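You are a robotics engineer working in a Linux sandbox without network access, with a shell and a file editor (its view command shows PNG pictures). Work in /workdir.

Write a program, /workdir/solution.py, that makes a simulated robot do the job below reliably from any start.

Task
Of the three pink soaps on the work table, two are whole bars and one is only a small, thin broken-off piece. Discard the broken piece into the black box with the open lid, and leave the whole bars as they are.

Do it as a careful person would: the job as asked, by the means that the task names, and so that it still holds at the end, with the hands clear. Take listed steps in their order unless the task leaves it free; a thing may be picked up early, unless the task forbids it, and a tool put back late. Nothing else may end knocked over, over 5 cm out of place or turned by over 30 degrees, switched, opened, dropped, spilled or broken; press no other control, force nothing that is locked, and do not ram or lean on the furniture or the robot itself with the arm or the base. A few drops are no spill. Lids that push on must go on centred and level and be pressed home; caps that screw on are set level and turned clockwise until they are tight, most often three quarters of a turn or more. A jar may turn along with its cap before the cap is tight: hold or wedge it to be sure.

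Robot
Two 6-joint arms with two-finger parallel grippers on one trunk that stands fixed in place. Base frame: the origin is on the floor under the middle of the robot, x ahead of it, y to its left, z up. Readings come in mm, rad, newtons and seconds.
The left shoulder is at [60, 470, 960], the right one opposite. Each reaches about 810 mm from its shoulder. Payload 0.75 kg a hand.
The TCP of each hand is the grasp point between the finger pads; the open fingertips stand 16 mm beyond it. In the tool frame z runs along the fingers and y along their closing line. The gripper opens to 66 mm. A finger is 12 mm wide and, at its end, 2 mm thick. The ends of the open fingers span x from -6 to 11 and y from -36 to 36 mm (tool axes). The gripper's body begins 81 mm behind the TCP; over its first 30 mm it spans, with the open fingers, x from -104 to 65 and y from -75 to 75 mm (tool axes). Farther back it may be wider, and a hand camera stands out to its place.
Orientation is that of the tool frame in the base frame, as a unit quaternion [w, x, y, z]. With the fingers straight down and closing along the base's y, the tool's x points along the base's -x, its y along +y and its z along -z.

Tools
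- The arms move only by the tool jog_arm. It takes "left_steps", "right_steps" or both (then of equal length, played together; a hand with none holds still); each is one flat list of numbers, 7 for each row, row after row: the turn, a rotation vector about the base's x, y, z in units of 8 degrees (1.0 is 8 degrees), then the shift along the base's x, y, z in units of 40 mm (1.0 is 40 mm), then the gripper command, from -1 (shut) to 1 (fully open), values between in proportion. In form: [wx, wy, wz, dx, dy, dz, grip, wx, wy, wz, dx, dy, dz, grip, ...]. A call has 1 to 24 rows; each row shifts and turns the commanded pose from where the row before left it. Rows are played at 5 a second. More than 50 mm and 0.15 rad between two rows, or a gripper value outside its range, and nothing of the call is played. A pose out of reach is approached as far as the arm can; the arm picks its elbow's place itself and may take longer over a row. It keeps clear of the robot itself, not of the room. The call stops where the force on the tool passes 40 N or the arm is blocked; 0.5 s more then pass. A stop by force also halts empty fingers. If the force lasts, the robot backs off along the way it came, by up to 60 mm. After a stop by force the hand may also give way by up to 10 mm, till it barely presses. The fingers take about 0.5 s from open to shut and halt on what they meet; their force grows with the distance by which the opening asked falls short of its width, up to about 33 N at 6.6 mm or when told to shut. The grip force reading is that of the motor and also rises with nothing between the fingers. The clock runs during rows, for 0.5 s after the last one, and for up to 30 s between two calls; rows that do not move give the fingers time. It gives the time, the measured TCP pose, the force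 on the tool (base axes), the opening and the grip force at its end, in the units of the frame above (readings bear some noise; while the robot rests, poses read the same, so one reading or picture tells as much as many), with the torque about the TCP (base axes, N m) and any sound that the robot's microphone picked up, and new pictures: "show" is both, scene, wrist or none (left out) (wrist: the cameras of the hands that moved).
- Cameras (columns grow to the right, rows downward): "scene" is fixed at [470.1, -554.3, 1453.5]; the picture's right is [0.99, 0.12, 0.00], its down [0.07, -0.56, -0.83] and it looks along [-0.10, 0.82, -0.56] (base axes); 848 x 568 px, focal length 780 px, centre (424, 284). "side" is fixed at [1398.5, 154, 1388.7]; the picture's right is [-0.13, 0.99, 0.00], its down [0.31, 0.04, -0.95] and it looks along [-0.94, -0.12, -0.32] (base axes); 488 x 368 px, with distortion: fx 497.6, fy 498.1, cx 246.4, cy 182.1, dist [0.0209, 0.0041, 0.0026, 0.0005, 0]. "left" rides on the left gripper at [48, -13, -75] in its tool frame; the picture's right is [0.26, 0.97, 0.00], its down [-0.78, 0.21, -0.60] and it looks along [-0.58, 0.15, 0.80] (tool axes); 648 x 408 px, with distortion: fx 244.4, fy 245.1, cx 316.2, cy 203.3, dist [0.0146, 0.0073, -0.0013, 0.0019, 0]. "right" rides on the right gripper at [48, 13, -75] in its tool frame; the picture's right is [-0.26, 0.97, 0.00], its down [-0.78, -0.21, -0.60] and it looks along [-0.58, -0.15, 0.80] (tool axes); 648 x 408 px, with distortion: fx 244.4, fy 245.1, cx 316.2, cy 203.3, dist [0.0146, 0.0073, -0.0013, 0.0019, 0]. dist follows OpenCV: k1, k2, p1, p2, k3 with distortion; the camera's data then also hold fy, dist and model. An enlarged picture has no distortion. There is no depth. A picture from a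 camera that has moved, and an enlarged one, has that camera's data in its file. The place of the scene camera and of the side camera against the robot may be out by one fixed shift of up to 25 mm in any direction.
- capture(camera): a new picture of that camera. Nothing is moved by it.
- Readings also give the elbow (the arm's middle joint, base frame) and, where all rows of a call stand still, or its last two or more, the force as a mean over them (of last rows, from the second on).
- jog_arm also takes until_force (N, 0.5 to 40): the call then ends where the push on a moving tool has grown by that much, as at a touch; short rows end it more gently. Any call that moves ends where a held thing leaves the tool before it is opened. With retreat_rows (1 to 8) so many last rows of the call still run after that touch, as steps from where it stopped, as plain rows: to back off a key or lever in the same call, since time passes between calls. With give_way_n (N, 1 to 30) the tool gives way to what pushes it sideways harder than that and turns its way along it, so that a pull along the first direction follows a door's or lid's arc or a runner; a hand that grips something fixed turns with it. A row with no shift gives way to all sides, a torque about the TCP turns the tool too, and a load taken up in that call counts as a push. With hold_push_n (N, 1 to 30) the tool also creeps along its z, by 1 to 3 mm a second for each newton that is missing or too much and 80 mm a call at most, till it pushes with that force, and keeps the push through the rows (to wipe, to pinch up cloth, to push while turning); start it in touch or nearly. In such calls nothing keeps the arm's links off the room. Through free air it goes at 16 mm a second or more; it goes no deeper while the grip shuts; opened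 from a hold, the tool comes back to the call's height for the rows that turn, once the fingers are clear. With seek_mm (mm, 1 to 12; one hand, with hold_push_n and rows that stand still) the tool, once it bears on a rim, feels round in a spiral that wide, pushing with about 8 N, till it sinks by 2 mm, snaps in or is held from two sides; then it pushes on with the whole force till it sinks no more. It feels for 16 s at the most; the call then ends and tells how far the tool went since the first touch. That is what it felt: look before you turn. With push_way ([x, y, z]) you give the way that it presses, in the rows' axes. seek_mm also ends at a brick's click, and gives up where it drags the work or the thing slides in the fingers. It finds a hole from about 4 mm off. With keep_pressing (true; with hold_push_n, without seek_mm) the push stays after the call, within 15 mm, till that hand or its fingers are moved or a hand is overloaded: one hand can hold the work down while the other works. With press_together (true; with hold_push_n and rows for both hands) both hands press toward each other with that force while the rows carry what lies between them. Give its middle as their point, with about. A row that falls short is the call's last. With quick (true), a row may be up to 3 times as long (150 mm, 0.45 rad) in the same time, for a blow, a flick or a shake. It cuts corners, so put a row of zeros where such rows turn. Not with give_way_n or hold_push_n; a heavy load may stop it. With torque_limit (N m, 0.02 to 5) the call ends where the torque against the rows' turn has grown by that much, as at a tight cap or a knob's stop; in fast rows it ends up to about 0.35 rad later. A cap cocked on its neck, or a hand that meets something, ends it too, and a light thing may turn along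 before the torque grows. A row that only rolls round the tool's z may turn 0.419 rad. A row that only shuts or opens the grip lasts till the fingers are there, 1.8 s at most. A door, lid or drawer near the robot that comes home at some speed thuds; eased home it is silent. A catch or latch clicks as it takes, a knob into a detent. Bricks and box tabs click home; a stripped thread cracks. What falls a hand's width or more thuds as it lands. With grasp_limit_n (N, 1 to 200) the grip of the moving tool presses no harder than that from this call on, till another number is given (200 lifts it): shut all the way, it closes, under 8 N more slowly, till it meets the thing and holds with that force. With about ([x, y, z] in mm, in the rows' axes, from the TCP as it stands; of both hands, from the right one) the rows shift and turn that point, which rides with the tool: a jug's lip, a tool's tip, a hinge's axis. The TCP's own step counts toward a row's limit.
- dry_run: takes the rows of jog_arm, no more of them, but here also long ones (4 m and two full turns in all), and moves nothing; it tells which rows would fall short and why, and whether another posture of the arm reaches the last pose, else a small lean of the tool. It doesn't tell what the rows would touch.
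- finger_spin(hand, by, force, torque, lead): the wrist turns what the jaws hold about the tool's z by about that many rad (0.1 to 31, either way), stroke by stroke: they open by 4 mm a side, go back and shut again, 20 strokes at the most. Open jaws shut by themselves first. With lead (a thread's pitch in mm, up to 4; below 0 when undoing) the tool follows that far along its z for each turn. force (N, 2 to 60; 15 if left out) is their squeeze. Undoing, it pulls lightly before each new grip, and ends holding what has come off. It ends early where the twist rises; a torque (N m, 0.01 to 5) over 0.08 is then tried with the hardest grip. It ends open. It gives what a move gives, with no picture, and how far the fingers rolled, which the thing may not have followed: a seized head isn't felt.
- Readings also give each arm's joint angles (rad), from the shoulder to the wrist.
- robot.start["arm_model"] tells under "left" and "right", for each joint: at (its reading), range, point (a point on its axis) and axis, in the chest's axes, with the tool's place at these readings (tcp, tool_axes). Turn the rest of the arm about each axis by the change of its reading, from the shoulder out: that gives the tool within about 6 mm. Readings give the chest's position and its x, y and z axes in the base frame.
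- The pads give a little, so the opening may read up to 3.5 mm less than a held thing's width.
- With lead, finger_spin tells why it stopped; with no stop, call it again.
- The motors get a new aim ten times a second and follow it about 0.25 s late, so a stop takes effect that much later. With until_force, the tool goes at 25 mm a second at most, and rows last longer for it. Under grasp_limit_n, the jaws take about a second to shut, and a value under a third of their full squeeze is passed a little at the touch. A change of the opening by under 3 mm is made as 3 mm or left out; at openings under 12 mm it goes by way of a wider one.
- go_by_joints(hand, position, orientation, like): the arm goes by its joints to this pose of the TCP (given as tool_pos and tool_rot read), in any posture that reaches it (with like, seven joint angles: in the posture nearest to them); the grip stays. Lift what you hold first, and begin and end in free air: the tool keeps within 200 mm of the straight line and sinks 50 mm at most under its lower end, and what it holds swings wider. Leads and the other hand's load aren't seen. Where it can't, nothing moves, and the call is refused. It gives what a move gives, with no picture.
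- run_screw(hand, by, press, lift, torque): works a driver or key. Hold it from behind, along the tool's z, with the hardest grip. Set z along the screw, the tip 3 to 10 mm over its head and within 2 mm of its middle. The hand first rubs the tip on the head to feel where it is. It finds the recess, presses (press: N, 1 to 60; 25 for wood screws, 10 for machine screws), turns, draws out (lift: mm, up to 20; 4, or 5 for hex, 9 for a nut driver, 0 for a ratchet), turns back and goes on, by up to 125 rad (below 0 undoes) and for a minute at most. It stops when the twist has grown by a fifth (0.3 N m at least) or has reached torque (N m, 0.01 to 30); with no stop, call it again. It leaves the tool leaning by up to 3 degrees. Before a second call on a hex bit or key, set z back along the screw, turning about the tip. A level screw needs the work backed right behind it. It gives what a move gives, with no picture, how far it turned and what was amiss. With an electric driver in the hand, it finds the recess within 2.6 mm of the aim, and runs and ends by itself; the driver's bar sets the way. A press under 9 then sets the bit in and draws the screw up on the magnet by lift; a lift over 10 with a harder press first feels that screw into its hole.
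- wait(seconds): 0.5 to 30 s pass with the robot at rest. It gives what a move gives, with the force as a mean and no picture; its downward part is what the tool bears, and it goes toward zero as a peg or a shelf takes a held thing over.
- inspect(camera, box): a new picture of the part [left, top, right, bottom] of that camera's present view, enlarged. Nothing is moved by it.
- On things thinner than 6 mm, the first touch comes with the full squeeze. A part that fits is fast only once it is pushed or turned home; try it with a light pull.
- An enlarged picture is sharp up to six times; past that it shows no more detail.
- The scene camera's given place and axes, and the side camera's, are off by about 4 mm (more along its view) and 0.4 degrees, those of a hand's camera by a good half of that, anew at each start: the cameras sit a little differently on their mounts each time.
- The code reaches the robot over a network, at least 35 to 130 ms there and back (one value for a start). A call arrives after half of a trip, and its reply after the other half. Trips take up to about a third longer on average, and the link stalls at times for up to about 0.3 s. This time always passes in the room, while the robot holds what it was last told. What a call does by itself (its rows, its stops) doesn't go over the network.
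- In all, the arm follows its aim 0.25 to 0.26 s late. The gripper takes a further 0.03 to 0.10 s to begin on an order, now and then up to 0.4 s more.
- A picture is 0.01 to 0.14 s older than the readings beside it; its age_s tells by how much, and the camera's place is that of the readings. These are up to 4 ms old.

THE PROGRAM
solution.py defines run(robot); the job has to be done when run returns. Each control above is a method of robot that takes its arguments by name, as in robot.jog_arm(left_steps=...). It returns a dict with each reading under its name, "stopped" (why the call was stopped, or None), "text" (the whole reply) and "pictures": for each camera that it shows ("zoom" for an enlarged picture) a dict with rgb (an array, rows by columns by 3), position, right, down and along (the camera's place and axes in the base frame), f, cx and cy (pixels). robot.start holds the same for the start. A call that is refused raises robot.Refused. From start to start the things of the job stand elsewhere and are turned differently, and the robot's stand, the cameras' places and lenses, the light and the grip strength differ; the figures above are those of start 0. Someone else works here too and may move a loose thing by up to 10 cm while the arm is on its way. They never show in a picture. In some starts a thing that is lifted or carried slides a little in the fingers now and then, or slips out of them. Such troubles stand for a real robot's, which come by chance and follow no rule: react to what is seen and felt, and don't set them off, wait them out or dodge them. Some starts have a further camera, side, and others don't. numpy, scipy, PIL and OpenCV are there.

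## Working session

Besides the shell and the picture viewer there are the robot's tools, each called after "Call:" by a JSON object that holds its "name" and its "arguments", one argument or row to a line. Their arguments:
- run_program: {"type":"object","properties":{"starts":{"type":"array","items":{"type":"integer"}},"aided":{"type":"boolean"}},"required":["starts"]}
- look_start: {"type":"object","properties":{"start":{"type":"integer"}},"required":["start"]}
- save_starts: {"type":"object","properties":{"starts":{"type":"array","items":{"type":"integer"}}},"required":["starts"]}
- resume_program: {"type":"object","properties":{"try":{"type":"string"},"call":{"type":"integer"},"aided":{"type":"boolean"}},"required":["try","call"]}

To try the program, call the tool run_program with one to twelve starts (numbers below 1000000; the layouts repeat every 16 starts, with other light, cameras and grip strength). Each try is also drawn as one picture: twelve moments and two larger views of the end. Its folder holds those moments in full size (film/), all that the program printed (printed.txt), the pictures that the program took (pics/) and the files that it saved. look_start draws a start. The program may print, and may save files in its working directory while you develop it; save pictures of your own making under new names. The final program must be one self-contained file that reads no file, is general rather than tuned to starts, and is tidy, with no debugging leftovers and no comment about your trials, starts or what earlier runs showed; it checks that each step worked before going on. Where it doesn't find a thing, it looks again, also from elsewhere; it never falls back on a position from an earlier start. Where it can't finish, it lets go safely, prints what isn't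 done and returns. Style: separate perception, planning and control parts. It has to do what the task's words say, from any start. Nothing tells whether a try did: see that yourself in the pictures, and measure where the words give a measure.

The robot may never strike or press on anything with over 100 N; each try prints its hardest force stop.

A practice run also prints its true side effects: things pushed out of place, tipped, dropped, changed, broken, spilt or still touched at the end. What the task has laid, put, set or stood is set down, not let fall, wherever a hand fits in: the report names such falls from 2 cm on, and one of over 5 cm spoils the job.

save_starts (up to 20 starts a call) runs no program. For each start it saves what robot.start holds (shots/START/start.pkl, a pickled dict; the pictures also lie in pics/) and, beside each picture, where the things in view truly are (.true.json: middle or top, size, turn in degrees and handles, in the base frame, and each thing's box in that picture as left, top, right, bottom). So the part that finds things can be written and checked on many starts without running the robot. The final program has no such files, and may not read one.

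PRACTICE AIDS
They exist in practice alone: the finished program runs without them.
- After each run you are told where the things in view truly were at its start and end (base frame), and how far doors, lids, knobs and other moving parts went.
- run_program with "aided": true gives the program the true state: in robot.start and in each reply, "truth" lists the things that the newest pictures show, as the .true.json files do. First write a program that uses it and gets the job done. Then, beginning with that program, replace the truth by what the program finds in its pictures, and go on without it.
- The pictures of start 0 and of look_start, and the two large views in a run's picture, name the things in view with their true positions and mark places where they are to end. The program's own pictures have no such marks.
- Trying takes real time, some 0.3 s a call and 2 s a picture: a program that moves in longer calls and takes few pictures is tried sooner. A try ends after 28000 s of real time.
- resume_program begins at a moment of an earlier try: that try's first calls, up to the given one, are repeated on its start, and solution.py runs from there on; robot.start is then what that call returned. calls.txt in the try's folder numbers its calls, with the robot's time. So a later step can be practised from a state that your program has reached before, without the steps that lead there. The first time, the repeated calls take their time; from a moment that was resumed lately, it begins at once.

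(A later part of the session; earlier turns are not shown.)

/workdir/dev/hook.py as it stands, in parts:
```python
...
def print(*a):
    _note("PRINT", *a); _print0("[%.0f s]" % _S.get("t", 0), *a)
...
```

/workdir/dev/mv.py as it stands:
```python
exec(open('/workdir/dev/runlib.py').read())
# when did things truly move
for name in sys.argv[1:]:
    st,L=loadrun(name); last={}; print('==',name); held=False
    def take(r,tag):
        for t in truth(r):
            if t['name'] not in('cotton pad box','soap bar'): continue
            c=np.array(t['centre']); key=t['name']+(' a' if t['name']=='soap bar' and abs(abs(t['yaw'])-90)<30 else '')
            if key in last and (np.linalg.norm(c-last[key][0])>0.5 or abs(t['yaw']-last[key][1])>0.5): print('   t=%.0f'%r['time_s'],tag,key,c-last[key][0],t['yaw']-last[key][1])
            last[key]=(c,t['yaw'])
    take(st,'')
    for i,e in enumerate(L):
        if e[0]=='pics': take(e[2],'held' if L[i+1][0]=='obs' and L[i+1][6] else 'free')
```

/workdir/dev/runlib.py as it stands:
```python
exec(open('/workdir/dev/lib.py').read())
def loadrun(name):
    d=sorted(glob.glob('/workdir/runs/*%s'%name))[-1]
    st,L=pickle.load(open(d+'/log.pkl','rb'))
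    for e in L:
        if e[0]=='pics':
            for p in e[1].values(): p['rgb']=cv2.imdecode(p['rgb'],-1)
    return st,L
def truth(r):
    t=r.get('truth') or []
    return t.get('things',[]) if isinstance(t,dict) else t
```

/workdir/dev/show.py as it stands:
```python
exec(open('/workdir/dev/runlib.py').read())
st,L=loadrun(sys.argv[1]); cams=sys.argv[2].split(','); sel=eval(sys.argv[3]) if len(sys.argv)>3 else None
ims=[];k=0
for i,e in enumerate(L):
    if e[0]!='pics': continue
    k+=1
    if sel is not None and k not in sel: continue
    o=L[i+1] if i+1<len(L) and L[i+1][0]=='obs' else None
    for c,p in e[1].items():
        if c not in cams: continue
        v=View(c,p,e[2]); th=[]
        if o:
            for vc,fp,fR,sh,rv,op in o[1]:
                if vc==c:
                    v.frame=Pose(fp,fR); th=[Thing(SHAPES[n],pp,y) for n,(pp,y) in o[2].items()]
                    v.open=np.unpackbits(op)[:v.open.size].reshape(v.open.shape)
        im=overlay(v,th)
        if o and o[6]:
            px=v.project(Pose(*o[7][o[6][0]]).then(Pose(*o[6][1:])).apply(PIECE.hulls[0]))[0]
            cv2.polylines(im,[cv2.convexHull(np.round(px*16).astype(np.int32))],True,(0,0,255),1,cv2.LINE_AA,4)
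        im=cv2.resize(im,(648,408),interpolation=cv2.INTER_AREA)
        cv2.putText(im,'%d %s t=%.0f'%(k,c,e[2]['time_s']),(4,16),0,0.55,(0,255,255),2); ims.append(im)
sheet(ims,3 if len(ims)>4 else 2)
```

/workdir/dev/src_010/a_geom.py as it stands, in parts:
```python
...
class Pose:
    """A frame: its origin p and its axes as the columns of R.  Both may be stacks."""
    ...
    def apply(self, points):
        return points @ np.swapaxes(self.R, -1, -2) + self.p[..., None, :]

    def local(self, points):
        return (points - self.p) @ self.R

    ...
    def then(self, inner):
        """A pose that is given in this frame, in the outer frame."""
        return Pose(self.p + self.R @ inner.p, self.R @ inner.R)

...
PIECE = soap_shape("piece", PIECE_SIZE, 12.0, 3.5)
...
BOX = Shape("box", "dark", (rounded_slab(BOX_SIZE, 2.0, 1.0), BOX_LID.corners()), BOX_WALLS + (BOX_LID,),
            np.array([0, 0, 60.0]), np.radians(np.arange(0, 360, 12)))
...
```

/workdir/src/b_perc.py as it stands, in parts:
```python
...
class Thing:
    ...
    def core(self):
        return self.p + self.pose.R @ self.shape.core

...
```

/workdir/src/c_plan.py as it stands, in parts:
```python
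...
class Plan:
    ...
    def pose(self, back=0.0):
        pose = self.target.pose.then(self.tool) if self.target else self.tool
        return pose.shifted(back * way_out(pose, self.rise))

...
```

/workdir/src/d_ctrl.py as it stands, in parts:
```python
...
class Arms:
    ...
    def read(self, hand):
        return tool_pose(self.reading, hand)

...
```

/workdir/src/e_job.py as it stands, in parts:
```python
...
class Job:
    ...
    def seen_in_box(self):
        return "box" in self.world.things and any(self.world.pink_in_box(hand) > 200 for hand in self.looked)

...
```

Call:
{"name": "run_program", "arguments": {
  "starts": [22,23,24,25,26,27,28,29,30,31,32,33],
  "aided": true
}}

```text
start 22: the program ran to its end; ended at 129 s after 74 calls; force stops 0; side effects: none; picture: runs/012_start22/film.png
truly, at the start (base frame, mm): soap end middle [496.0, 205.0, 847.0], turned -152.0 degrees; cotton pad box middle [563.0, 25.0, 891.0], turned 25.0 degrees; soap bar middle [400.0, 280.0, 858.0], turned 90.0 degrees; cotton pad box lid middle [553.0, 46.0, 984.0], turned to 80.0 degrees (shut 0.0, open 80.0); soap bar middle [400.0, 30.0, 858.0], turned 160.0 degrees; sewing machine crank middle [630.0, 317.0, 1040.0], turned to -0.0 degrees (shut 0.0, open 360.0); sewing machine stitch length dial middle [570.0, 385.0, 950.0], turned to 0.0 degrees (shut 0.0, open 120.0); linen napkin middle [519.0, -329.0, 852.0], its own corners [[659.0, -458.0, 853.0], [649.0, -198.0, 853.0], [386.0, -204.0, 853.0], [396.0, -464.0, 853.0]], 100% lying open; checked cloth middle [508.0, -638.0, 853.0], its own corners [[622.0, -772.0, 853.0], [643.0, -534.0, 853.0], [402.0, -510.0, 853.0], [381.0, -748.0, 853.0]], 100% lying open
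truly, at the end (base frame, mm): cotton pad box middle [563.0, 25.0, 891.0], turned 25.0 degrees; soap bar middle [400.0, 280.0, 858.0], turned 90.0 degrees; sewing machine stitch length dial middle [570.0, 385.0, 950.0], turned to 0.0 degrees (shut 0.0, open 120.0); linen napkin middle [519.0, -329.0, 852.0], its own corners [[659.0, -458.0, 853.0], [649.0, -198.0, 853.0], [386.0, -204.0, 853.0], [396.0, -464.0, 853.0]], 100% lying open; sewing machine crank middle [630.0, 317.0, 1040.0], turned to -0.0 degrees (shut 0.0, open 360.0); cotton pad box lid middle [553.0, 45.0, 984.0], turned to 80.0 degrees (shut 0.0, open 80.0); soap bar middle [400.0, 30.0, 858.0], turned 160.0 degrees
truly, parts that move: cotton pad box lid turns from 0 (shut) to 80 (open) degrees: 80 at the start, 80 to 80 on the way, 80 at the end; sewing machine crank turns from 0 (shut) to 360 (open) degrees: -0 at the start, -0 to -0 on the way, -0 at the end; sewing machine stitch length dial turns from 0 (shut) to 120 (open) degrees: 0 at the start, 0 to 0 on the way, 0 at the end; work table notions top drawer slides from 0 (shut) to 350 (open) mm: 0 at the start, 0 to 0 on the way, 0 at the end; needle bar slides from 0 (shut) to 22 (open) mm: 0 at the start, 0 to 0 on the way, 0 at the end
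[35 s] Setback: the piece is no longer where it was.
[129 s] Done: the broken piece lies in the box, and the hands are clear.

start 23: the program ran to its end; ended at 95 s after 60 calls; force stops 0; side effects: none; picture: runs/012_start23/film.png
truly, at the start (base frame, mm): soap end middle [362.0, 97.0, 847.0], turned -62.0 degrees; cotton pad box middle [573.0, -144.0, 891.0], turned -13.0 degrees; soap bar middle [400.0, -70.0, 858.0], turned 160.0 degrees; cotton pad box lid middle [578.0, -122.0, 984.0], turned to 80.0 degrees (shut 0.0, open 80.0); soap bar middle [400.0, 180.0, 858.0], turned 90.0 degrees; sewing machine crank middle [630.0, 217.0, 1040.0], turned to -0.0 degrees (shut 0.0, open 360.0); sewing machine stitch length dial middle [570.0, 285.0, 950.0], turned to 0.0 degrees (shut 0.0, open 120.0); linen napkin middle [519.0, -429.0, 852.0], its own corners [[659.0, -558.0, 853.0], [649.0, -298.0, 853.0], [386.0, -304.0, 853.0], [396.0, -564.0, 853.0]], 100% lying open
truly, at the end (base frame, mm): cotton pad box middle [573.0, -143.0, 891.0], turned -12.0 degrees; soap bar middle [400.0, 180.0, 858.0], turned 90.0 degrees; sewing machine stitch length dial middle [570.0, 285.0, 950.0], turned to 0.0 degrees (shut 0.0, open 120.0); sewing machine crank middle [630.0, 217.0, 1040.0], turned to -0.0 degrees (shut 0.0, open 360.0); cotton pad box lid middle [578.0, -121.0, 984.0], turned to 80.0 degrees (shut 0.0, open 80.0); soap bar middle [400.0, -70.0, 858.0], turned 160.0 degrees; linen napkin middle [519.0, -429.0, 852.0], its own corners [[659.0, -558.0, 853.0], [649.0, -298.0, 853.0], [386.0, -304.0, 853.0], [396.0, -564.0, 853.0]], 100% lying open; thread spool middle [370.0, 620.0, 865.0], turned 90.0 degrees; presser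 foot middle [634.0, 536.0, 1060.0], slid to 0.0 (shut 0.0, open 25.0)
truly, parts that move: cotton pad box lid turns from 0 (shut) to 80 (open) degrees: 80 at the start, 80 to 80 on the way, 80 at the end; sewing machine crank turns from 0 (shut) to 360 (open) degrees: -0 at the start, -0 to -0 on the way, -0 at the end; sewing machine stitch length dial turns from 0 (shut) to 120 (open) degrees: 0 at the start, 0 to 0 on the way, 0 at the end; presser foot slides from 0 (shut) to 25 (open) mm: 0 at the start, 0 to 0 on the way, 0 at the end; needle bar slides from 0 (shut) to 22 (open) mm: 0 at the start, 0 to 0 on the way, 0 at the end; work table notions top drawer slides from 0 (shut) to 350 (open) mm: 0 at the start, 0 to 0 on the way, 0 at the end
[95 s] Done: the broken piece lies in the box, and the hands are clear.

start 24: the program ran to its end; ended at 96 s after 56 calls; force stops 0; side effects: none; picture: runs/012_start24/film.png
truly, at the start (base frame, mm): soap end middle [410.0, 110.0, 847.0], turned -2.0 degrees; cotton pad box middle [586.0, 51.0, 891.0], turned -42.0 degrees; soap bar middle [450.0, 230.0, 858.0], turned 90.0 degrees; soap bar middle [450.0, -20.0, 858.0], turned 160.0 degrees; cotton pad box lid middle [601.0, 68.0, 984.0], turned to 80.0 degrees (shut 0.0, open 80.0); sewing machine stitch length dial middle [620.0, 335.0, 950.0], turned to 0.0 degrees (shut 0.0, open 120.0); sewing machine crank middle [680.0, 267.0, 1040.0], turned to -0.0 degrees (shut 0.0, open 360.0)
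truly, at the end (base frame, mm): soap end middle [573.0, 56.0, 851.0], turned 4.0 degrees; cotton pad box middle [585.0, 51.0, 891.0], turned -42.0 degrees; soap bar middle [450.0, 230.0, 858.0], turned 90.0 degrees; sewing machine stitch length dial middle [620.0, 335.0, 950.0], turned to 0.0 degrees (shut 0.0, open 120.0); sewing machine crank middle [680.0, 267.0, 1040.0], turned to -0.0 degrees (shut 0.0, open 360.0); linen napkin middle [569.0, -379.0, 852.0], its own corners [[709.0, -508.0, 853.0], [699.0, -248.0, 853.0], [436.0, -254.0, 853.0], [446.0, -514.0, 853.0]], 100% lying open; cotton pad box lid middle [601.0, 68.0, 984.0], turned to 80.0 degrees (shut 0.0, open 80.0)
truly, parts that move: cotton pad box lid turns from 0 (shut) to 80 (open) degrees: 80 at the start, 80 to 80 on the way, 80 at the end; sewing machine stitch length dial turns from 0 (shut) to 120 (open) degrees: 0 at the start, 0 to 0 on the way, 0 at the end; sewing machine crank turns from 0 (shut) to 360 (open) degrees: -0 at the start, -0 to -0 on the way, -0 at the end; work table notions top drawer slides from 0 (shut) to 350 (open) mm: 0 at the start, 0 to 0 on the way, 0 at the end
[96 s] Done: the broken piece lies in the box, and the hands are clear.

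start 25: the program ran to its end; ended at 88 s after 53 calls; force stops 0; side effects: none; picture: runs/012_start25/film.png
truly, at the start (base frame, mm): soap end middle [364.0, 78.0, 847.0], turned -151.0 degrees; cotton pad box middle [567.0, 0.0, 891.0], turned -134.0 degrees; soap bar middle [400.0, 180.0, 858.0], turned 90.0 degrees; soap bar middle [400.0, -70.0, 858.0], turned 160.0 degrees; sewing machine crank middle [630.0, 218.0, 1040.0], turned to -0.0 degrees (shut 0.0, open 360.0); sewing machine stitch length dial middle [570.0, 285.0, 950.0], turned to 0.0 degrees (shut 0.0, open 120.0); cotton pad box lid middle [583.0, -16.0, 984.0], turned to 80.0 degrees (shut 0.0, open 80.0)
truly, at the end (base frame, mm): soap end middle [573.0, 9.0, 851.0], turned 70.0 degrees; cotton pad box middle [568.0, 0.0, 891.0], turned -134.0 degrees; soap bar middle [400.0, 180.0, 858.0], turned 90.0 degrees; sewing machine stitch length dial middle [570.0, 285.0, 950.0], turned to 0.0 degrees (shut 0.0, open 120.0); sewing machine crank middle [630.0, 218.0, 1040.0], turned to -0.0 degrees (shut 0.0, open 360.0); soap bar middle [400.0, -70.0, 858.0], turned 160.0 degrees; thread spool middle [370.0, 620.0, 865.0], turned 90.0 degrees; linen napkin middle [519.0, -428.0, 852.0], its own corners [[659.0, -558.0, 853.0], [649.0, -297.0, 853.0], [386.0, -304.0, 853.0], [396.0, -564.0, 853.0]], 100% lying open; presser foot middle [633.0, 536.0, 1060.0], slid to 0.0 (shut 0.0, open 25.0); needle bar middle [612.0, 536.0, 955.0], slid to 0.0 (shut 0.0, open 22.0)
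truly, parts that move: sewing machine crank turns from 0 (shut) to 360 (open) degrees: -0 at the start, -0 to -0 on the way, -0 at the end; sewing machine stitch length dial turns from 0 (shut) to 120 (open) degrees: 0 at the start, 0 to 0 on the way, 0 at the end; cotton pad box lid turns from 0 (shut) to 80 (open) degrees: 80 at the start, 80 to 80 on the way, 80 at the end; presser foot slides from 0 (shut) to 25 (open) mm: 0 at the start, 0 to 0 on the way, 0 at the end; work table notions top drawer slides from 0 (shut) to 350 (open) mm: 0 at the start, 0 to 0 on the way, 0 at the end; needle bar slides from 0 (shut) to 22 (open) mm: 0 at the start, 0 to 0 on the way, 0 at the end
[87 s] Done: the broken piece lies in the box, and the hands are clear.

start 26: the program ran to its end; ended at 83 s after 50 calls; force stops 0; side effects: none; picture: runs/012_start26/film.png
truly, at the start (base frame, mm): soap end middle [368.0, 43.0, 847.0], turned -125.0 degrees; cotton pad box middle [528.0, -94.0, 891.0], turned 125.0 degrees; cotton pad box lid middle [509.0, -107.0, 984.0], turned to 80.0 degrees (shut 0.0, open 80.0); soap bar middle [400.0, -70.0, 858.0], turned 160.0 degrees; soap bar middle [400.0, 180.0, 858.0], turned 90.0 degrees; sewing machine crank middle [630.0, 217.0, 1040.0], turned to -0.0 degrees (shut 0.0, open 360.0); sewing machine stitch length dial middle [570.0, 285.0, 950.0], turned to 0.0 degrees (shut 0.0, open 120.0); linen napkin middle [519.0, -429.0, 852.0], its own corners [[659.0, -558.0, 853.0], [649.0, -298.0, 853.0], [386.0, -304.0, 853.0], [396.0, -564.0, 853.0]], 100% lying open
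truly, at the end (base frame, mm): cotton pad box middle [529.0, -94.0, 891.0], turned 125.0 degrees; soap bar middle [400.0, 180.0, 858.0], turned 90.0 degrees; sewing machine stitch length dial middle [570.0, 285.0, 950.0], turned to 0.0 degrees (shut 0.0, open 120.0); cotton pad box lid middle [510.0, -107.0, 984.0], turned to 80.0 degrees (shut 0.0, open 80.0); sewing machine crank middle [630.0, 217.0, 1040.0], turned to -0.0 degrees (shut 0.0, open 360.0); soap bar middle [400.0, -70.0, 858.0], turned 160.0 degrees; linen napkin middle [519.0, -429.0, 852.0], its own corners [[659.0, -558.0, 853.0], [649.0, -298.0, 853.0], [386.0, -304.0, 853.0], [396.0, -564.0, 853.0]], 100% lying open; thread spool middle [370.0, 620.0, 865.0], turned 90.0 degrees; presser foot middle [634.0, 536.0, 1060.0], slid to 0.0 (shut 0.0, open 25.0); needle bar middle [612.0, 536.0, 955.0], slid to 0.0 (shut 0.0, open 22.0)
truly, parts that move: cotton pad box lid turns from 0 (shut) to 80 (open) degrees: 80 at the start, 80 to 80 on the way, 80 at the end; sewing machine crank turns from 0 (shut) to 360 (open) degrees: -0 at the start, -0 to -0 on the way, -0 at the end; sewing machine stitch length dial turns from 0 (shut) to 120 (open) degrees: 0 at the start, 0 to 0 on the way, 0 at the end; presser foot slides from 0 (shut) to 25 (open) mm: 0 at the start, 0 to 0 on the way, 0 at the end; needle bar slides from 0 (shut) to 22 (open) mm: 0 at the start, 0 to 0 on the way, 0 at the end; work table notions top drawer slides from 0 (shut) to 350 (open) mm: 0 at the start, 0 to 0 on the way, 0 at the end
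[83 s] Done: the broken piece lies in the box, and the hands are clear.

start 27: the program ran to its end; ended at 86 s after 52 calls; force stops 0; side effects: none; picture: runs/012_start27/film.png
truly, at the start (base frame, mm): soap end middle [485.0, 11.0, 847.0], turned -97.0 degrees; cotton pad box middle [561.0, -155.0, 891.0], turned -56.0 degrees; soap bar middle [400.0, -120.0, 858.0], turned 160.0 degrees; soap bar middle [400.0, 130.0, 858.0], turned 90.0 degrees; cotton pad box lid middle [580.0, -142.0, 984.0], turned to 80.0 degrees (shut 0.0, open 80.0); sewing machine crank middle [630.0, 167.0, 1040.0], turned to -0.0 degrees (shut 0.0, open 360.0); sewing machine stitch length dial middle [570.0, 235.0, 950.0], turned to 0.0 degrees (shut 0.0, open 120.0)
truly, at the end (base frame, mm): cotton pad box middle [561.0, -155.0, 891.0], turned -56.0 degrees; soap bar middle [400.0, 130.0, 858.0], turned 90.0 degrees; sewing machine stitch length dial middle [570.0, 235.0, 950.0], turned to 0.0 degrees (shut 0.0, open 120.0); soap bar middle [400.0, -120.0, 858.0], turned 160.0 degrees; cotton pad box lid middle [580.0, -142.0, 984.0], turned to 80.0 degrees (shut 0.0, open 80.0); thread spool middle [370.0, 570.0, 865.0], turned 90.0 degrees; sewing machine crank middle [630.0, 167.0, 1040.0], turned to -0.0 degrees (shut 0.0, open 360.0); presser foot middle [634.0, 486.0, 1060.0], slid to 0.0 (shut 0.0, open 25.0); linen napkin middle [519.0, -479.0, 852.0], its own corners [[659.0, -608.0, 853.0], [649.0, -348.0, 853.0], [386.0, -354.0, 853.0], [396.0, -614.0, 853.0]], 100% lying open; thread spool middle [370.0, 625.0, 865.0], turned 90.0 degrees; needle bar middle [612.0, 486.0, 955.0], slid to 0.0 (shut 0.0, open 22.0)
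truly, parts that move: cotton pad box lid turns from 0 (shut) to 80 (open) degrees: 80 at the start, 80 to 80 on the way, 80 at the end; sewing machine crank turns from 0 (shut) to 360 (open) degrees: -0 at the start, -0 to -0 on the way, -0 at the end; sewing machine stitch length dial turns from 0 (shut) to 120 (open) degrees: 0 at the start, 0 to 0 on the way, 0 at the end; presser foot slides from 0 (shut) to 25 (open) mm: 0 at the start, 0 to 0 on the way, 0 at the end; needle bar slides from 0 (shut) to 22 (open) mm: 0 at the start, 0 to 0 on the way, 0 at the end; work table notions top drawer slides from 0 (shut) to 350 (open) mm: 0 at the start, 0 to 0 on the way, 0 at the end
[86 s] Done: the broken piece lies in the box, and the hands are clear.

start 28: the program ran to its end; ended at 151 s after 74 calls; force stops 0; side effects: none; picture: runs/012_start28/film.png
truly, at the start (base frame, mm): soap end middle [470.0, 61.0, 847.0], turned -19.0 degrees; cotton pad box middle [599.0, 0.0, 891.0], turned 35.0 degrees; soap bar middle [450.0, 180.0, 858.0], turned 90.0 degrees; soap bar middle [450.0, -70.0, 858.0], turned 160.0 degrees; cotton pad box lid middle [586.0, 19.0, 984.0], turned to 80.0 degrees (shut 0.0, open 80.0); sewing machine stitch length dial middle [620.0, 285.0, 950.0], turned to 0.0 degrees (shut 0.0, open 120.0); sewing machine crank middle [680.0, 217.0, 1040.0], turned to -0.0 degrees (shut 0.0, open 360.0)
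truly, at the end (base frame, mm): cotton pad box middle [599.0, 0.0, 891.0], turned 36.0 degrees; soap bar middle [450.0, 180.0, 858.0], turned 90.0 degrees; sewing machine stitch length dial middle [620.0, 285.0, 950.0], turned to 0.0 degrees (shut 0.0, open 120.0); soap bar middle [450.0, -70.0, 858.0], turned 160.0 degrees; sewing machine crank middle [680.0, 217.0, 1040.0], turned to -0.0 degrees (shut 0.0, open 360.0); thread spool middle [420.0, 620.0, 865.0], turned 90.0 degrees; linen napkin middle [569.0, -429.0, 852.0], its own corners [[709.0, -558.0, 853.0], [699.0, -298.0, 853.0], [436.0, -304.0, 853.0], [446.0, -564.0, 853.0]], 100% lying open
truly, parts that move: cotton pad box lid turns from 0 (shut) to 80 (open) degrees: 80 at the start, 80 to 80 on the way, 80 at the end; sewing machine stitch length dial turns from 0 (shut) to 120 (open) degrees: 0 at the start, 0 to 0 on the way, 0 at the end; sewing machine crank turns from 0 (shut) to 360 (open) degrees: -0 at the start, -0 to -0 on the way, -0 at the end; work table notions top drawer slides from 0 (shut) to 350 (open) mm: 0 at the start, 0 to 0 on the way, 0 at the end; presser foot slides from 0 (shut) to 25 (open) mm: 0 at the start, 0 to 0 on the way, 0 at the end; needle bar slides from 0 (shut) to 22 (open) mm: 0 at the start, 0 to 0 on the way, 0 at the end
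[120 s] Setback: the piece is nowhere to be seen.
[150 s] Done: the broken piece lies in the box, and the hands are clear.

start 29: the program ran to its end; ended at 87 s after 58 calls; force stops 0; side effects: none; picture: runs/012_start29/film.png
truly, at the start (base frame, mm): soap end middle [424.0, 28.0, 847.0], turned -154.0 degrees; cotton pad box middle [525.0, 34.0, 891.0], turned 112.0 degrees; cotton pad box lid middle [504.0, 25.0, 984.0], turned to 80.0 degrees (shut 0.0, open 80.0); soap bar middle [400.0, -70.0, 858.0], turned 160.0 degrees; soap bar middle [400.0, 180.0, 858.0], turned 90.0 degrees; sewing machine stitch length dial middle [570.0, 285.0, 950.0], turned to 0.0 degrees (shut 0.0, open 120.0); sewing machine crank middle [630.0, 217.0, 1040.0], turned to -0.0 degrees (shut 0.0, open 360.0)
truly, at the end (base frame, mm): cotton pad box middle [523.0, 36.0, 891.0], turned 113.0 degrees; soap bar middle [400.0, 180.0, 858.0], turned 90.0 degrees; sewing machine stitch length dial middle [570.0, 285.0, 950.0], turned to 0.0 degrees (shut 0.0, open 120.0); sewing machine crank middle [630.0, 217.0, 1040.0], turned to -0.0 degrees (shut 0.0, open 360.0); soap bar middle [400.0, -70.0, 858.0], turned 160.0 degrees; linen napkin middle [519.0, -429.0, 852.0], its own corners [[659.0, -558.0, 853.0], [649.0, -298.0, 853.0], [386.0, -304.0, 853.0], [396.0, -564.0, 853.0]], 100% lying open; cotton pad box lid middle [502.0, 27.0, 984.0], turned to 80.0 degrees (shut 0.0, open 80.0); presser foot middle [634.0, 536.0, 1060.0], slid to 0.0 (shut 0.0, open 25.0); thread spool middle [370.0, 620.0, 865.0], turned 90.0 degrees
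truly, parts that move: cotton pad box lid turns from 0 (shut) to 80 (open) degrees: 80 at the start, 80 to 80 on the way, 80 at the end; sewing machine stitch length dial turns from 0 (shut) to 120 (open) degrees: 0 at the start, 0 to 0 on the way, 0 at the end; sewing machine crank turns from 0 (shut) to 360 (open) degrees: -0 at the start, -0 to -0 on the way, -0 at the end; needle bar slides from 0 (shut) to 22 (open) mm: 0 at the start, 0 to 0 on the way, 0 at the end; presser foot slides from 0 (shut) to 25 (open) mm: 0 at the start, 0 to 0 on the way, 0 at the end; work table notions top drawer slides from 0 (shut) to 350 (open) mm: 0 at the start, 0 to 0 on the way, 0 at the end
[87 s] Done: the broken piece lies in the box, and the hands are clear.

start 30: the program ran to its end; ended at 105 s after 59 calls; force stops 0; side effects: none; picture: runs/012_start30/film.png
truly, at the start (base frame, mm): soap end middle [452.0, 84.0, 847.0], turned 79.0 degrees; cotton pad box middle [535.0, -97.0, 891.0], turned -103.0 degrees; soap bar middle [400.0, -70.0, 858.0], turned 160.0 degrees; cotton pad box lid middle [557.0, -102.0, 984.0], turned to 80.0 degrees (shut 0.0, open 80.0); soap bar middle [400.0, 180.0, 858.0], turned 90.0 degrees; sewing machine crank middle [630.0, 217.0, 1040.0], turned to -0.0 degrees (shut 0.0, open 360.0); sewing machine stitch length dial middle [570.0, 285.0, 950.0], turned to 0.0 degrees (shut 0.0, open 120.0)
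truly, at the end (base frame, mm): soap end middle [535.0, -79.0, 851.0], turned 74.0 degrees; cotton pad box middle [534.0, -97.0, 891.0], turned -102.0 degrees; soap bar middle [400.0, 180.0, 858.0], turned 90.0 degrees; sewing machine stitch length dial middle [570.0, 285.0, 950.0], turned to 0.0 degrees (shut 0.0, open 120.0); sewing machine crank middle [630.0, 217.0, 1040.0], turned to -0.0 degrees (shut 0.0, open 360.0); cotton pad box lid middle [556.0, -102.0, 984.0], turned to 80.0 degrees (shut 0.0, open 80.0); soap bar middle [400.0, -70.0, 858.0], turned 160.0 degrees; linen napkin middle [519.0, -429.0, 852.0], its own corners [[659.0, -558.0, 853.0], [649.0, -298.0, 853.0], [386.0, -304.0, 853.0], [396.0, -564.0, 853.0]], 100% lying open; presser foot middle [634.0, 536.0, 1060.0], slid to 0.0 (shut 0.0, open 25.0); thread spool middle [370.0, 620.0, 865.0], turned 90.0 degrees
truly, parts that move: cotton pad box lid turns from 0 (shut) to 80 (open) degrees: 80 at the start, 80 to 80 on the way, 80 at the end; sewing machine crank turns from 0 (shut) to 360 (open) degrees: -0 at the start, -0 to -0 on the way, -0 at the end; sewing machine stitch length dial turns from 0 (shut) to 120 (open) degrees: 0 at the start, 0 to 0 on the way, 0 at the end; presser foot slides from 0 (shut) to 25 (open) mm: 0 at the start, 0 to 0 on the way, 0 at the end; needle bar slides from 0 (shut) to 22 (open) mm: 0 at the start, 0 to 0 on the way, 0 at the end; work table notions top drawer slides from 0 (shut) to 350 (open) mm: 0 at the start, 0 to 0 on the way, 0 at the end
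[105 s] Done: the broken piece lies in the box, and the hands are clear.

start 31: the program ran to its end; ended at 101 s after 58 calls; force stops 0; side effects: none; picture: runs/012_start31/film.png
truly, at the start (base frame, mm): soap end middle [531.0, 64.0, 847.0], turned -172.0 degrees; cotton pad box middle [549.0, -84.0, 891.0], turned 40.0 degrees; soap bar middle [400.0, 180.0, 858.0], turned 90.0 degrees; soap bar middle [400.0, -70.0, 858.0], turned 160.0 degrees; cotton pad box lid middle [534.0, -67.0, 984.0], turned to 80.0 degrees (shut 0.0, open 80.0); sewing machine crank middle [630.0, 217.0, 1040.0], turned to -0.0 degrees (shut 0.0, open 360.0); sewing machine stitch length dial middle [570.0, 285.0, 950.0], turned to 0.0 degrees (shut 0.0, open 120.0)
truly, at the end (base frame, mm): cotton pad box middle [549.0, -84.0, 891.0], turned 40.0 degrees; soap bar middle [400.0, 180.0, 858.0], turned 90.0 degrees; sewing machine stitch length dial middle [570.0, 285.0, 950.0], turned to 0.0 degrees (shut 0.0, open 120.0); sewing machine crank middle [630.0, 217.0, 1040.0], turned to -0.0 degrees (shut 0.0, open 360.0); cotton pad box lid middle [535.0, -67.0, 984.0], turned to 80.0 degrees (shut 0.0, open 80.0); soap bar middle [400.0, -70.0, 858.0], turned 160.0 degrees; linen napkin middle [519.0, -429.0, 852.0], its own corners [[659.0, -558.0, 853.0], [649.0, -298.0, 853.0], [386.0, -304.0, 853.0], [396.0, -564.0, 853.0]], 100% lying open; thread spool middle [370.0, 620.0, 865.0], turned 90.0 degrees; presser foot middle [634.0, 536.0, 1060.0], slid to 0.0 (shut 0.0, open 25.0); needle bar middle [612.0, 536.0, 955.0], slid to 0.0 (shut 0.0, open 22.0)
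truly, parts that move: cotton pad box lid turns from 0 (shut) to 80 (open) degrees: 80 at the start, 80 to 80 on the way, 80 at the end; sewing machine crank turns from 0 (shut) to 360 (open) degrees: -0 at the start, -0 to -0 on the way, -0 at the end; sewing machine stitch length dial turns from 0 (shut) to 120 (open) degrees: 0 at the start, 0 to 0 on the way, 0 at the end; presser foot slides from 0 (shut) to 25 (open) mm: 0 at the start, 0 to 0 on the way, 0 at the end; work table notions top drawer slides from 0 (shut) to 350 (open) mm: 0 at the start, 0 to 0 on the way, 0 at the end; needle bar slides from 0 (shut) to 22 (open) mm: 0 at the start, 0 to 0 on the way, 0 at the end
[101 s] Done: the broken piece lies in the box, and the hands are clear.

start 32: the program ran to its end; ended at 90 s after 51 calls; force stops 0; side effects: none; picture: runs/012_start32/film.png
truly, at the start (base frame, mm): soap end middle [385.0, 154.0, 847.0], turned -123.0 degrees; cotton pad box middle [570.0, -34.0, 891.0], turned 24.0 degrees; soap bar middle [400.0, 230.0, 858.0], turned 90.0 degrees; soap bar middle [400.0, -20.0, 858.0], turned 160.0 degrees; cotton pad box lid middle [561.0, -13.0, 984.0], turned to 80.0 degrees (shut 0.0, open 80.0); sewing machine crank middle [630.0, 267.0, 1040.0], turned to -0.0 degrees (shut 0.0, open 360.0); sewing machine stitch length dial middle [570.0, 335.0, 950.0], turned to 0.0 degrees (shut 0.0, open 120.0)
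truly, at the end (base frame, mm): soap end middle [580.0, -26.0, 851.0], turned 98.0 degrees; cotton pad box middle [569.0, -34.0, 891.0], turned 24.0 degrees; soap bar middle [400.0, 230.0, 858.0], turned 90.0 degrees; sewing machine stitch length dial middle [570.0, 335.0, 950.0], turned to 0.0 degrees (shut 0.0, open 120.0); sewing machine crank middle [630.0, 267.0, 1040.0], turned to -0.0 degrees (shut 0.0, open 360.0); linen napkin middle [519.0, -379.0, 852.0], its own corners [[659.0, -508.0, 853.0], [649.0, -248.0, 853.0], [386.0, -254.0, 853.0], [396.0, -514.0, 853.0]], 100% lying open; soap bar middle [400.0, -20.0, 858.0], turned 160.0 degrees; cotton pad box lid middle [560.0, -13.0, 984.0], turned to 80.0 degrees (shut 0.0, open 80.0)
truly, parts that move: cotton pad box lid turns from 0 (shut) to 80 (open) degrees: 80 at the start, 80 to 80 on the way, 80 at the end; sewing machine crank turns from 0 (shut) to 360 (open) degrees: -0 at the start, -0 to -0 on the way, -0 at the end; sewing machine stitch length dial turns from 0 (shut) to 120 (open) degrees: 0 at the start, 0 to 0 on the way, 0 at the end; work table notions top drawer slides from 0 (shut) to 350 (open) mm: 0 at the start, 0 to 0 on the way, 0 at the end
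[90 s] Done: the broken piece lies in the box, and the hands are clear.

start 33: the program ran to its end; ended at 100 s after 56 calls; force stops 0; side effects: none; picture: runs/012_start33/film.png
truly, at the start (base frame, mm): soap end middle [504.0, 0.0, 847.0], turned 19.0 degrees; cotton pad box middle [523.0, -99.0, 891.0], turned 23.0 degrees; cotton pad box lid middle [514.0, -78.0, 984.0], turned to 80.0 degrees (shut 0.0, open 80.0); soap bar middle [400.0, -70.0, 858.0], turned 160.0 degrees; soap bar middle [400.0, 180.0, 858.0], turned 90.0 degrees; sewing machine crank middle [630.0, 217.0, 1040.0], turned to -0.0 degrees (shut 0.0, open 360.0); sewing machine stitch length dial middle [570.0, 285.0, 950.0], turned to 0.0 degrees (shut 0.0, open 120.0); linen napkin middle [519.0, -429.0, 852.0], its own corners [[659.0, -558.0, 853.0], [649.0, -298.0, 853.0], [386.0, -304.0, 853.0], [396.0, -564.0, 853.0]], 100% lying open
truly, at the end (base frame, mm): cotton pad box middle [523.0, -98.0, 891.0], turned 23.0 degrees; soap bar middle [400.0, 180.0, 858.0], turned 90.0 degrees; sewing machine stitch length dial middle [570.0, 285.0, 950.0], turned to 0.0 degrees (shut 0.0, open 120.0); cotton pad box lid middle [514.0, -77.0, 984.0], turned to 80.0 degrees (shut 0.0, open 80.0); sewing machine crank middle [630.0, 217.0, 1040.0], turned to -0.0 degrees (shut 0.0, open 360.0); soap bar middle [400.0, -70.0, 858.0], turned 160.0 degrees; linen napkin middle [519.0, -429.0, 852.0], its own corners [[659.0, -558.0, 853.0], [649.0, -298.0, 853.0], [386.0, -304.0, 853.0], [396.0, -564.0, 853.0]], 100% lying open; presser foot middle [634.0, 536.0, 1060.0], slid to 0.0 (shut 0.0, open 25.0); thread spool middle [370.0, 620.0, 865.0], turned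 90.0 degrees
truly, parts that move: cotton pad box lid turns from 0 (shut) to 80 (open) degrees: 80 at the start, 80 to 80 on the way, 80 at the end; sewing machine crank turns from 0 (shut) to 360 (open) degrees: -0 at the start, -0 to -0 on the way, -0 at the end; sewing machine stitch length dial turns from 0 (shut) to 120 (open) degrees: 0 at the start, 0 to 0 on the way, 0 at the end; presser foot slides from 0 (shut) to 25 (open) mm: 0 at the start, 0 to 0 on the way, 0 at the end; needle bar slides from 0 (shut) to 22 (open) mm: 0 at the start, 0 to 0 on the way, 0 at the end; work table notions top drawer slides from 0 (shut) to 350 (open) mm: 0 at the start, 0 to 0 on the way, 0 at the end
[100 s] Done: the broken piece lies in the box, and the hands are clear.
```

```bash
cd /workdir && cat > dev/fin.py <<'E'
exec(open('/workdir/dev/runlib.py').read())
# last true place of the piece in the box's frame; true clearance and fall room at the release
for name in sys.argv[1:]:
    st,L=loadrun(name); box=None; pc=None; rel=None; slides=0
    for i,e in enumerate(L):
        if e[0]!='pics': continue
        for t in truth(e[2]):
            if t['name']=='cotton pad box': box=Thing(BOX,np.array(t['centre'][:2]+[840.]),np.radians(t['yaw']))
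            if t['name']=='soap end':
                pc=(np.array(t['centre']),t['tilt'],e[2]['time_s'])
                o=L[i+1]
                if o[0]=='obs' and o[6] and box:
                    P=Pose(*o[7][o[6][0]]).then(Pose(*o[6][1:])); est=Thing(BOX,*o[2]['box']).pose.local(P.apply(PIECE.core[None])[0])
                    rel=(box.pose.local(pc[0]),box.pose.local(pc[0])-est,t['tilt'])
    d=sorted(glob.glob('/workdir/runs/*%s'%name))[-1]
    pink=[l.split()[4]+'/'+l.split()[6] for l in open(d+'/notes.txt') if 'pink_in_box' in l]
    pink=[p.replace('.00','') for k,p in enumerate(pink) if k==0 or p!=pink[k-1]]
    print(name,'END in box frame',box.pose.local(pc[0]),'tilt',pc[1],'t=%.0f'%pc[2],'| release',*(rel or ()),'| pink',*pink)
E
export OMP_NUM_THREADS=1 OPENBLAS_NUM_THREADS=1; python dev/fin.py $(ls runs | grep -E "^01[12]_"); sed -n '/gone \[.piece/,$p' runs/012_start28/notes.txt | cut -c1-190;  python dev/mv.py 012_start29; sed -n '/choose/,$p' runs/012_start29/notes.txt | cut -c1-190
```

```text
011_start11 END in box frame [  7.1 -14.5  27. ] tilt 90 t=89 | release [  0.8  -4.2 109. ] [ 0.1  1.4 -2.2] 77 | pink 712/3952
011_start16 END in box frame [-5.3  7.8 11. ] tilt 0 t=135 | release [ -2.   -4.6 204. ] [ 2.  -0.7 -0.1] 86 | pink 0/152 1304/4256
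011_start17 END in box frame [ 2.6 -6.6 11. ] tilt 180 t=95 | release [ -1.4  -5.9 194. ] [-0.6 -2.8 -6.7] 107 | pink 0/0 1268/4292
011_start18 END in box frame [-15.1  -5.7  11. ] tilt 180 t=92 | release [ -0.8  -2.7 113. ] [-1.1  4.8 -0.3] 67 | pink 0/0 560/4408
011_start19 END in box frame [ 9.5  4.7 11. ] tilt 180 t=90 | release [-16.6  -8.  208. ] [ 0.4 -0.1 -0.2] 87 | pink 4/284 1172/4256
011_start20 END in box frame [  4.1 -14.7  20. ] tilt 90 t=104 | release [-16.4  -9.9 121. ] [1.8 2.1 0.5] 94 | pink 196/1292 772/4060
011_start21 END in box frame [-6.9  7.8 11. ] tilt 180 t=95 | release [ 12.6 -12.9 192. ] [ 0.6 -5.  -3.2] 80 | pink 0/608 1172/3800
011_start8 END in box frame [-16.7   7.7  11. ] tilt 0 t=127 | release [ -7.7 -12.3 129. ] [-3.6 -0.8  0.9] 82 | pink 0/0 1236/4408
012_start22 END in box frame [-13.4  16.2  20. ] tilt 90 t=129 | release [ 10.9  -5.1 203. ] [ 1.8  0.9 -2.7] 69 | pink 0/0 788/3952
012_start23 END in box frame [ 5.6 -7.  11. ] tilt 0 t=95 | release [  3.3  -5.4 107. ] [-0.5  1.3 -4.1] 77 | pink 1044/3496
012_start24 END in box frame [-12.3  -4.3  11. ] tilt 180 t=96 | release [-16.9 -12.6 126. ] [1.3 1.1 1.3] 87 | pink 0/0 1328/4404
012_start25 END in box frame [-9.9 -2.7 11. ] tilt 0 t=87 | release [ -5.8  -7.  121. ] [-0.9  4.1 -2.1] 70 | pink 176/1368 1048/4408
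012_start26 END in box frame [-15.2   4.5  11. ] tilt 0 t=83 | release [ -4.6  -6.6 192. ] [-1.2 -1.3 -0.1] 65 | pink 176/1824 1112/3952
012_start27 END in box frame [-15.2   4.2  11. ] tilt 0 t=86 | release [  1.3  -6.9 108. ] [-1.3 -0.4 -3.1] 79 | pink 1332/3952
012_start28 END in box frame [-16.5   9.5  11. ] tilt 180 t=139 | release [ -7.   -1.2 201. ] [-1.2  0.2  0.4] 98 | pink 0/0 656/3712
012_start29 END in box frame [ 1.  5. 11.] tilt 180 t=87 | release [ 12.4  -9.3 196. ] [-1.7 -2.8 -2. ] 89 | pink 52/1520 1328/4408
012_start30 END in box frame [-17.8  -2.8  11. ] tilt 0 t=105 | release [ -2.8  -5.8 125. ] [0.6 3.7 0.9] 82 | pink 0/0 1092/3920
012_start31 END in box frame [ -8.1 -20.6  27. ] tilt 90 t=101 | release [ -8.6  -7.1 204. ] [ 1.6 -1.8 -0.9] 103 | pink 0/0 472/3996
012_start32 END in box frame [13.3  2.8 11. ] tilt 180 t=90 | release [-10.   -7.6 124. ] [-0.7  2.6  0.5] 113 | pink 20/720 880/4408
012_start33 END in box frame [-13.1   2.3  11. ] tilt 180 t=100 | release [-10.   -5.5 202. ] [ 1.6 -1.7 -1.5] 108 | pink 0/0 1436/4408
  47.3 look 6 sl - 0.5s new [] gone ['piece'] bx:0.47/0.22 me:0.01/0.00 wit leriscsi doubt 1.5
  47.3 route 0.8s left True len 297 clr 27.38
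  62.5 look 7 sl - 0.5s new ['bar 2'] gone [] bx:0.46/0.22 me:0.01/0.00 wit leriscsi doubt 4.4
  62.5 settle 0.0s False miss [-2.9  2.5  3.3 -2.5 -2.6 -0.6] F [14.2 -9.  -2.3]
  66.5 settle 0.0s True miss [-0.7  0.  -1.1  0.1  0.3  0. ] F [-13.1  10.1   0.7]
  67.4 load [-0.2  0.  14.1] -> [-1.   1.4 13.8] turned [-0.3  0.1  0.9]
  67.4 look 8 sl - 0.2s new [] gone [] bx:0.38/0.23 me:0.01/0.00 wit leriscsi doubt 4.1
  69.2 settle 0.0s True miss [ 0.4 -0.2  0.3 -0.  -0.3  0.1] F [-14.3  10.4   1.7]
  70.2 look 9 sl - 0.1s new [] gone [] bx:0.33/0.18 me:0.01/0.00 wit leriscsi doubt 4.0
  71.8 settle 0.0s True miss [ 1.7 -0.2  1.1 -0.  -0.1  0.3] F [-12.5  10.2   1.8]
  72.7 look 10 sl - 0.1s new [] gone [] bx:0.32/0.29 me:0.01/0.00 wit leriscsi doubt 3.3
  72.7 settle 0.0s False miss [ 0.5 -0.3  0.6 -0.6 -0.4  0.3] F [-12.9  11.3   1.9]
  74.7 set_opening 0.0s left 43.50 43.00
  78.2 set_opening 0.0s left 66.00 65.90
  79.0 look 11 sl T 1.9s new ['piece'] gone [] pe:0.48/0.00 bx:0.42/0.60 me:0.01/0.00 wit leriscsi doubt 3.3 1.8
  79.0 route 0.0s left True len 457 clr 40.00
  89.6 look 12 sslr T 7.6s new ['bar 2'] gone ['piece'] bx:0.48/0.54/0.71/0.56 me:0.01/0.23/0.18/0.42 wit leriscsi doubt 4.1 4.6
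  89.6 viewpoint 0.3s left 68 4.03 [ 272.2  187.8 1180.1]
  89.6 viewpoint 0.3s right 68 3.98 [ 272.2 -312.2 1159.3]
  89.6 route 0.0s right True len 12 clr 40.00
 100.9 look 13 sr T 2.7s new [] gone [] bx:0.48/0.59 me:0.00/0.26 wit leriscsi doubt 4.5
 100.9 viewpoint 0.3s left 44 5.41 [ 297.2  298.1 1141.1]
 100.9 viewpoint 0.2s right 44 5.73 [ 311.3 -210.7 1155.6]
 100.9 route 0.0s right True len 42 clr 40.00
 105.9 route 0.0s left True len 29 clr 40.00
 108.3 look 14 sl T 3.1s new [] gone [] bx:0.48/0.67 me:0.01/0.14 wit leriscsi doubt 3.7
 108.3 viewpoint 0.2s left 39 6.11 [ 363.6  297.6 1148.6]
 108.3 viewpoint 0.1s right 39 6.43 [ 363.6  -77.6 1098.8]
 108.3 route 0.0s left True len 66 clr 40.00
 114.3 look 15 sl T 2.9s new [] gone [] bx:0.49/0.60 me:0.00/0.10 wit leriscsi doubt 3.0
 114.3 viewpoint 0.2s left 39 6.01 [ 363.6  296.6 1150.1]
 114.3 viewpoint 0.1s right 39 6.43 [ 363.6  -77.6 1127.3]
 114.3 route 0.0s left True len 5 clr 40.00
 119.9 look 16 sl T 2.9s new [] gone [] bx:0.49/0.60 me:0.05/0.23 wit leriscsi doubt 2.9
 119.9 PRINT Setback: the piece is nowhere to be seen.
 124.2 set_opening 0.0s left 66.00 65.90
 125.1 look 17 sl T 2.8s new [] gone [] bx:0.48/0.61 me:0.05/0.20 wit leriscsi doubt 2.8
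 125.1 pink_in_box 0.0s left 0.00 of 0
 125.1 viewpoint 0.2s left 48 5.67 [ 455.1  162.6 1129.5]
 125.1 viewpoint 0.2s right 48 1.92 [ 590.6  -36.4 1089.4]
 125.1 route 0.0s left True len 95 clr 40.00
 130.1 route 0.0s right True len 444 clr 40.00
 139.0 look 18 sr T 2.4s new ['bar 2', 'piece'] gone [] pe:0.44/0.00 bx:0.44/0.61 me:0.05/0.22 wit leriscsi doubt 3.6 2.8
 139.0 pink_in_box 0.0s right 656.00 of 3712
 139.0 pink_in_box 0.0s right 656.00 of 3712
 139.0 route 0.0s right True len 431 clr 40.00
 150.5 look 19 sslr T 7.8s new ['bar 2'] gone ['piece'] bx:0.48/0.56/0.71/0.62 me:0.03/0.24/0.22/0.39 wit leriscsi doubt 3.1 4.4
 150.5 PRINT Done: the broken piece lies in the box, and the hands are clear.
== 012_start29
   t=73 free cotton pad box [-2.  2.  0.] 1.0
   7.6 choose 6.7s left 4.37 direct
  22.9 set_opening 0.0s left 51.00 51.00
  22.9 route 0.0s left True len 363 clr 40.00
  27.2 look 2 sl - 0.2s new [] gone [] pe:0.00/0.89 bx:0.67/0.39 me:0.07/0.00 wit leriscsi doubt 1.6 1.6
  28.7 settle 0.0s True miss [ 0.7 -0.   0.3  0.1  0.1  0.2] F [-11.3  14.3  -0.2]
  29.5 look 3 sl - 0.2s new [] gone [] pe:0.00/0.91 bx:0.67/0.40 me:0.06/0.00 wit leriscsi doubt 1.3 1.4
  31.6 settle 0.0s True miss [-0.6 -1.1 -0.4  0.  -0.   0. ] F [-12.7  12.7   2.6]
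  32.4 look 4 sl - 0.2s new [] gone [] pe:0.00/0.90 bx:0.59/0.25 me:0.07/0.00 wit leriscsi doubt 1.0 1.2
  34.1 settle 0.0s True miss [-0.2  0.5  0.8 -0.1  0.2  0.1] F [-11.3  14.3   2.6]
  34.9 look 5 sl - 0.2s new [] gone [] pe:0.00/0.93 bx:0.60/0.18 me:0.07/0.00 wit leriscsi doubt 0.8 1.1
  36.4 settle 0.0s True miss [-0.5  0.7 -0.5 -0.  -0.1 -0. ] F [-12.3  14.8   1.9]
  37.2 look 6 sl - 0.2s new [] gone [] pe:0.00/0.92 bx:0.58/0.14 me:0.07/0.00 wit leriscsi doubt 0.7 1.1
  37.2 settle 0.0s False miss [-0.8  0.9 -0.8  0.  -0.1  0.2] F [-12.3  14.2   2.1]
  38.9 set_opening 0.0s left 0.00 30.00
  41.8 look 7 sl - 0.2s new [] gone ['piece'] bx:0.63/0.16 me:0.07/0.00 wit leriscsi doubt 1.3
  41.8 route 0.6s left True len 186 clr 25.27
  51.9 look 8 sl - 0.2s new [] gone [] bx:0.68/0.06 me:0.07/0.02 wit leriscsi doubt 3.8
  55.9 settle 0.0s True miss [ 0.1  1.5  1.9  0.1 -0.1  0.1] F [ 11.8 -16.7   2.1]
  56.7 load [ 2.3  0.  14.4] -> [ 4.5  0.3 12.7] turned [-0.   0.2  0.2]
  56.7 look 9 sl - 0.2s new [] gone [] bx:0.68/0.05 me:0.07/0.00 wit leriscsi doubt 3.8
  60.5 settle 0.0s True miss [ 0.1 -1.2  1.4 -0.1  0.1  0. ] F [-3.4  6.3  2.4]
  61.3 look 10 sl - 0.2s new [] gone [] bx:0.59/0.17 me:0.07/-0.03 wit leriscsi doubt 3.9
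  64.1 settle 0.0s True miss [-0.7 -0.1  0.6 -0.2  0.  -0.1] F [-9.5 12.1 -2. ]
  64.9 look 11 sl - 0.2s new [] gone [] bx:0.53/0.06 me:0.07/0.01 wit leriscsi doubt 3.4
  66.3 settle 0.0s True miss [ 0.2  0.6 -2.3  0.2  0.1  0.1] F [-9.  10.6 -2. ]
  67.0 look 12 sl - 0.2s new [] gone [] bx:0.53/0.02 me:0.07/0.02 wit leriscsi doubt 3.5
  67.0 settle 0.0s False miss [ 0.1  0.7 -2.4  0.3  0.3 -0. ] F [-8.2 10.7 -0.6]
  68.7 set_opening 0.0s left 43.50 42.90
  72.0 set_opening 0.0s left 66.00 66.00
  72.8 look 13 sl T 1.7s new [] gone [] bx:0.74/0.55 me:0.07/0.03 wit leriscsi doubt 2.2
  72.8 pink_in_box 0.0s left 52.00 of 1520
  72.8 viewpoint 0.3s left 32 0.09 [ 531.3   72.1 1096.2]
  72.8 viewpoint 0.1s right 32 2.17 [ 582.1    3.5 1087.8]
  72.8 route 0.0s left True len 49 clr 40.00
  76.9 look 14 sl T 1.5s new [] gone [] bx:0.53/0.72 me:0.07/0.03 wit leriscsi doubt 1.7
  76.9 pink_in_box 0.0s left 1328.00 of 4408
  76.9 pink_in_box 0.0s left 1328.00 of 4408
  76.9 route 0.0s left True len 376 clr 40.00
  86.9 look 15 sslr T 6.0s new [] gone [] bx:0.77/0.43/0.54/0.65 me:0.07/0.14/0.36/0.22 wit leriscsi doubt 3.7 4.3
  86.9 PRINT Done: the broken piece lies in the box, and the hands are clear.
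```

```bash
cd /workdir && export OMP_NUM_THREADS=1 OPENBLAS_NUM_THREADS=1; python dev/show.py 012_start28 scene "[1,6,7,11,12,18]"; head -8 runs/012_start28/notes.txt | cut -c1-200;  grep -c "new \[[^]]*bar" runs/01[12]*/notes.txt
```

```text
   0.0 look 0 s - 2.0s new ['bar 1', 'bar 2', 'box', 'piece'] gone [] pe:0.98 bx:0.46 wit sc doubt 
   0.0 look 0 s - 0.2s new ['machine'] gone [] pe:0.91 bx:0.50 me:0.23 wit scsi doubt 
   0.0 look 0 l - 0.3s new ['bar 2'] gone [] pe:0.00 bx:0.20 me:0.22 wit scsi doubt 9.4 9.3
   0.0 look 0 r - 0.1s new [] gone [] pe:0.19 bx:0.67 me:0.00 wit riscsi doubt 6.5 6.6
   0.0 route 0.0s left True len 151 clr 40.00
   5.3 route 0.0s right True len 250 clr 40.00
   9.2 look 1 sslr T 9.0s new [] gone [] pe:0.98/0.92/0.71/0.99 bx:0.47/0.55/0.66/0.56 me:0.01/0.23/0.32/0.39 wit leriscsi doubt 5.6 5.8 5.2 5.2
   9.2 grasp 0.8s left cost 0.55 open 51 tilt 22 cam down rel [ 4.5  0.5 19.7] str 0.91 clr 16.66
runs/011_start11/notes.txt:1
runs/011_start16/notes.txt:1
runs/011_start17/notes.txt:2
runs/011_start18/notes.txt:1
runs/011_start19/notes.txt:1
runs/011_start20/notes.txt:1
runs/011_start21/notes.txt:1
runs/011_start8/notes.txt:1
runs/012_start22/notes.txt:1
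runs/012_start23/notes.txt:1
runs/012_start24/notes.txt:1
runs/012_start25/notes.txt:1
runs/012_start26/notes.txt:2
runs/012_start27/notes.txt:1
runs/012_start28/notes.txt:6
runs/012_start29/notes.txt:2
runs/012_start30/notes.txt:1
runs/012_start31/notes.txt:1
runs/012_start32/notes.txt:1
runs/012_start33/notes.txt:2
```

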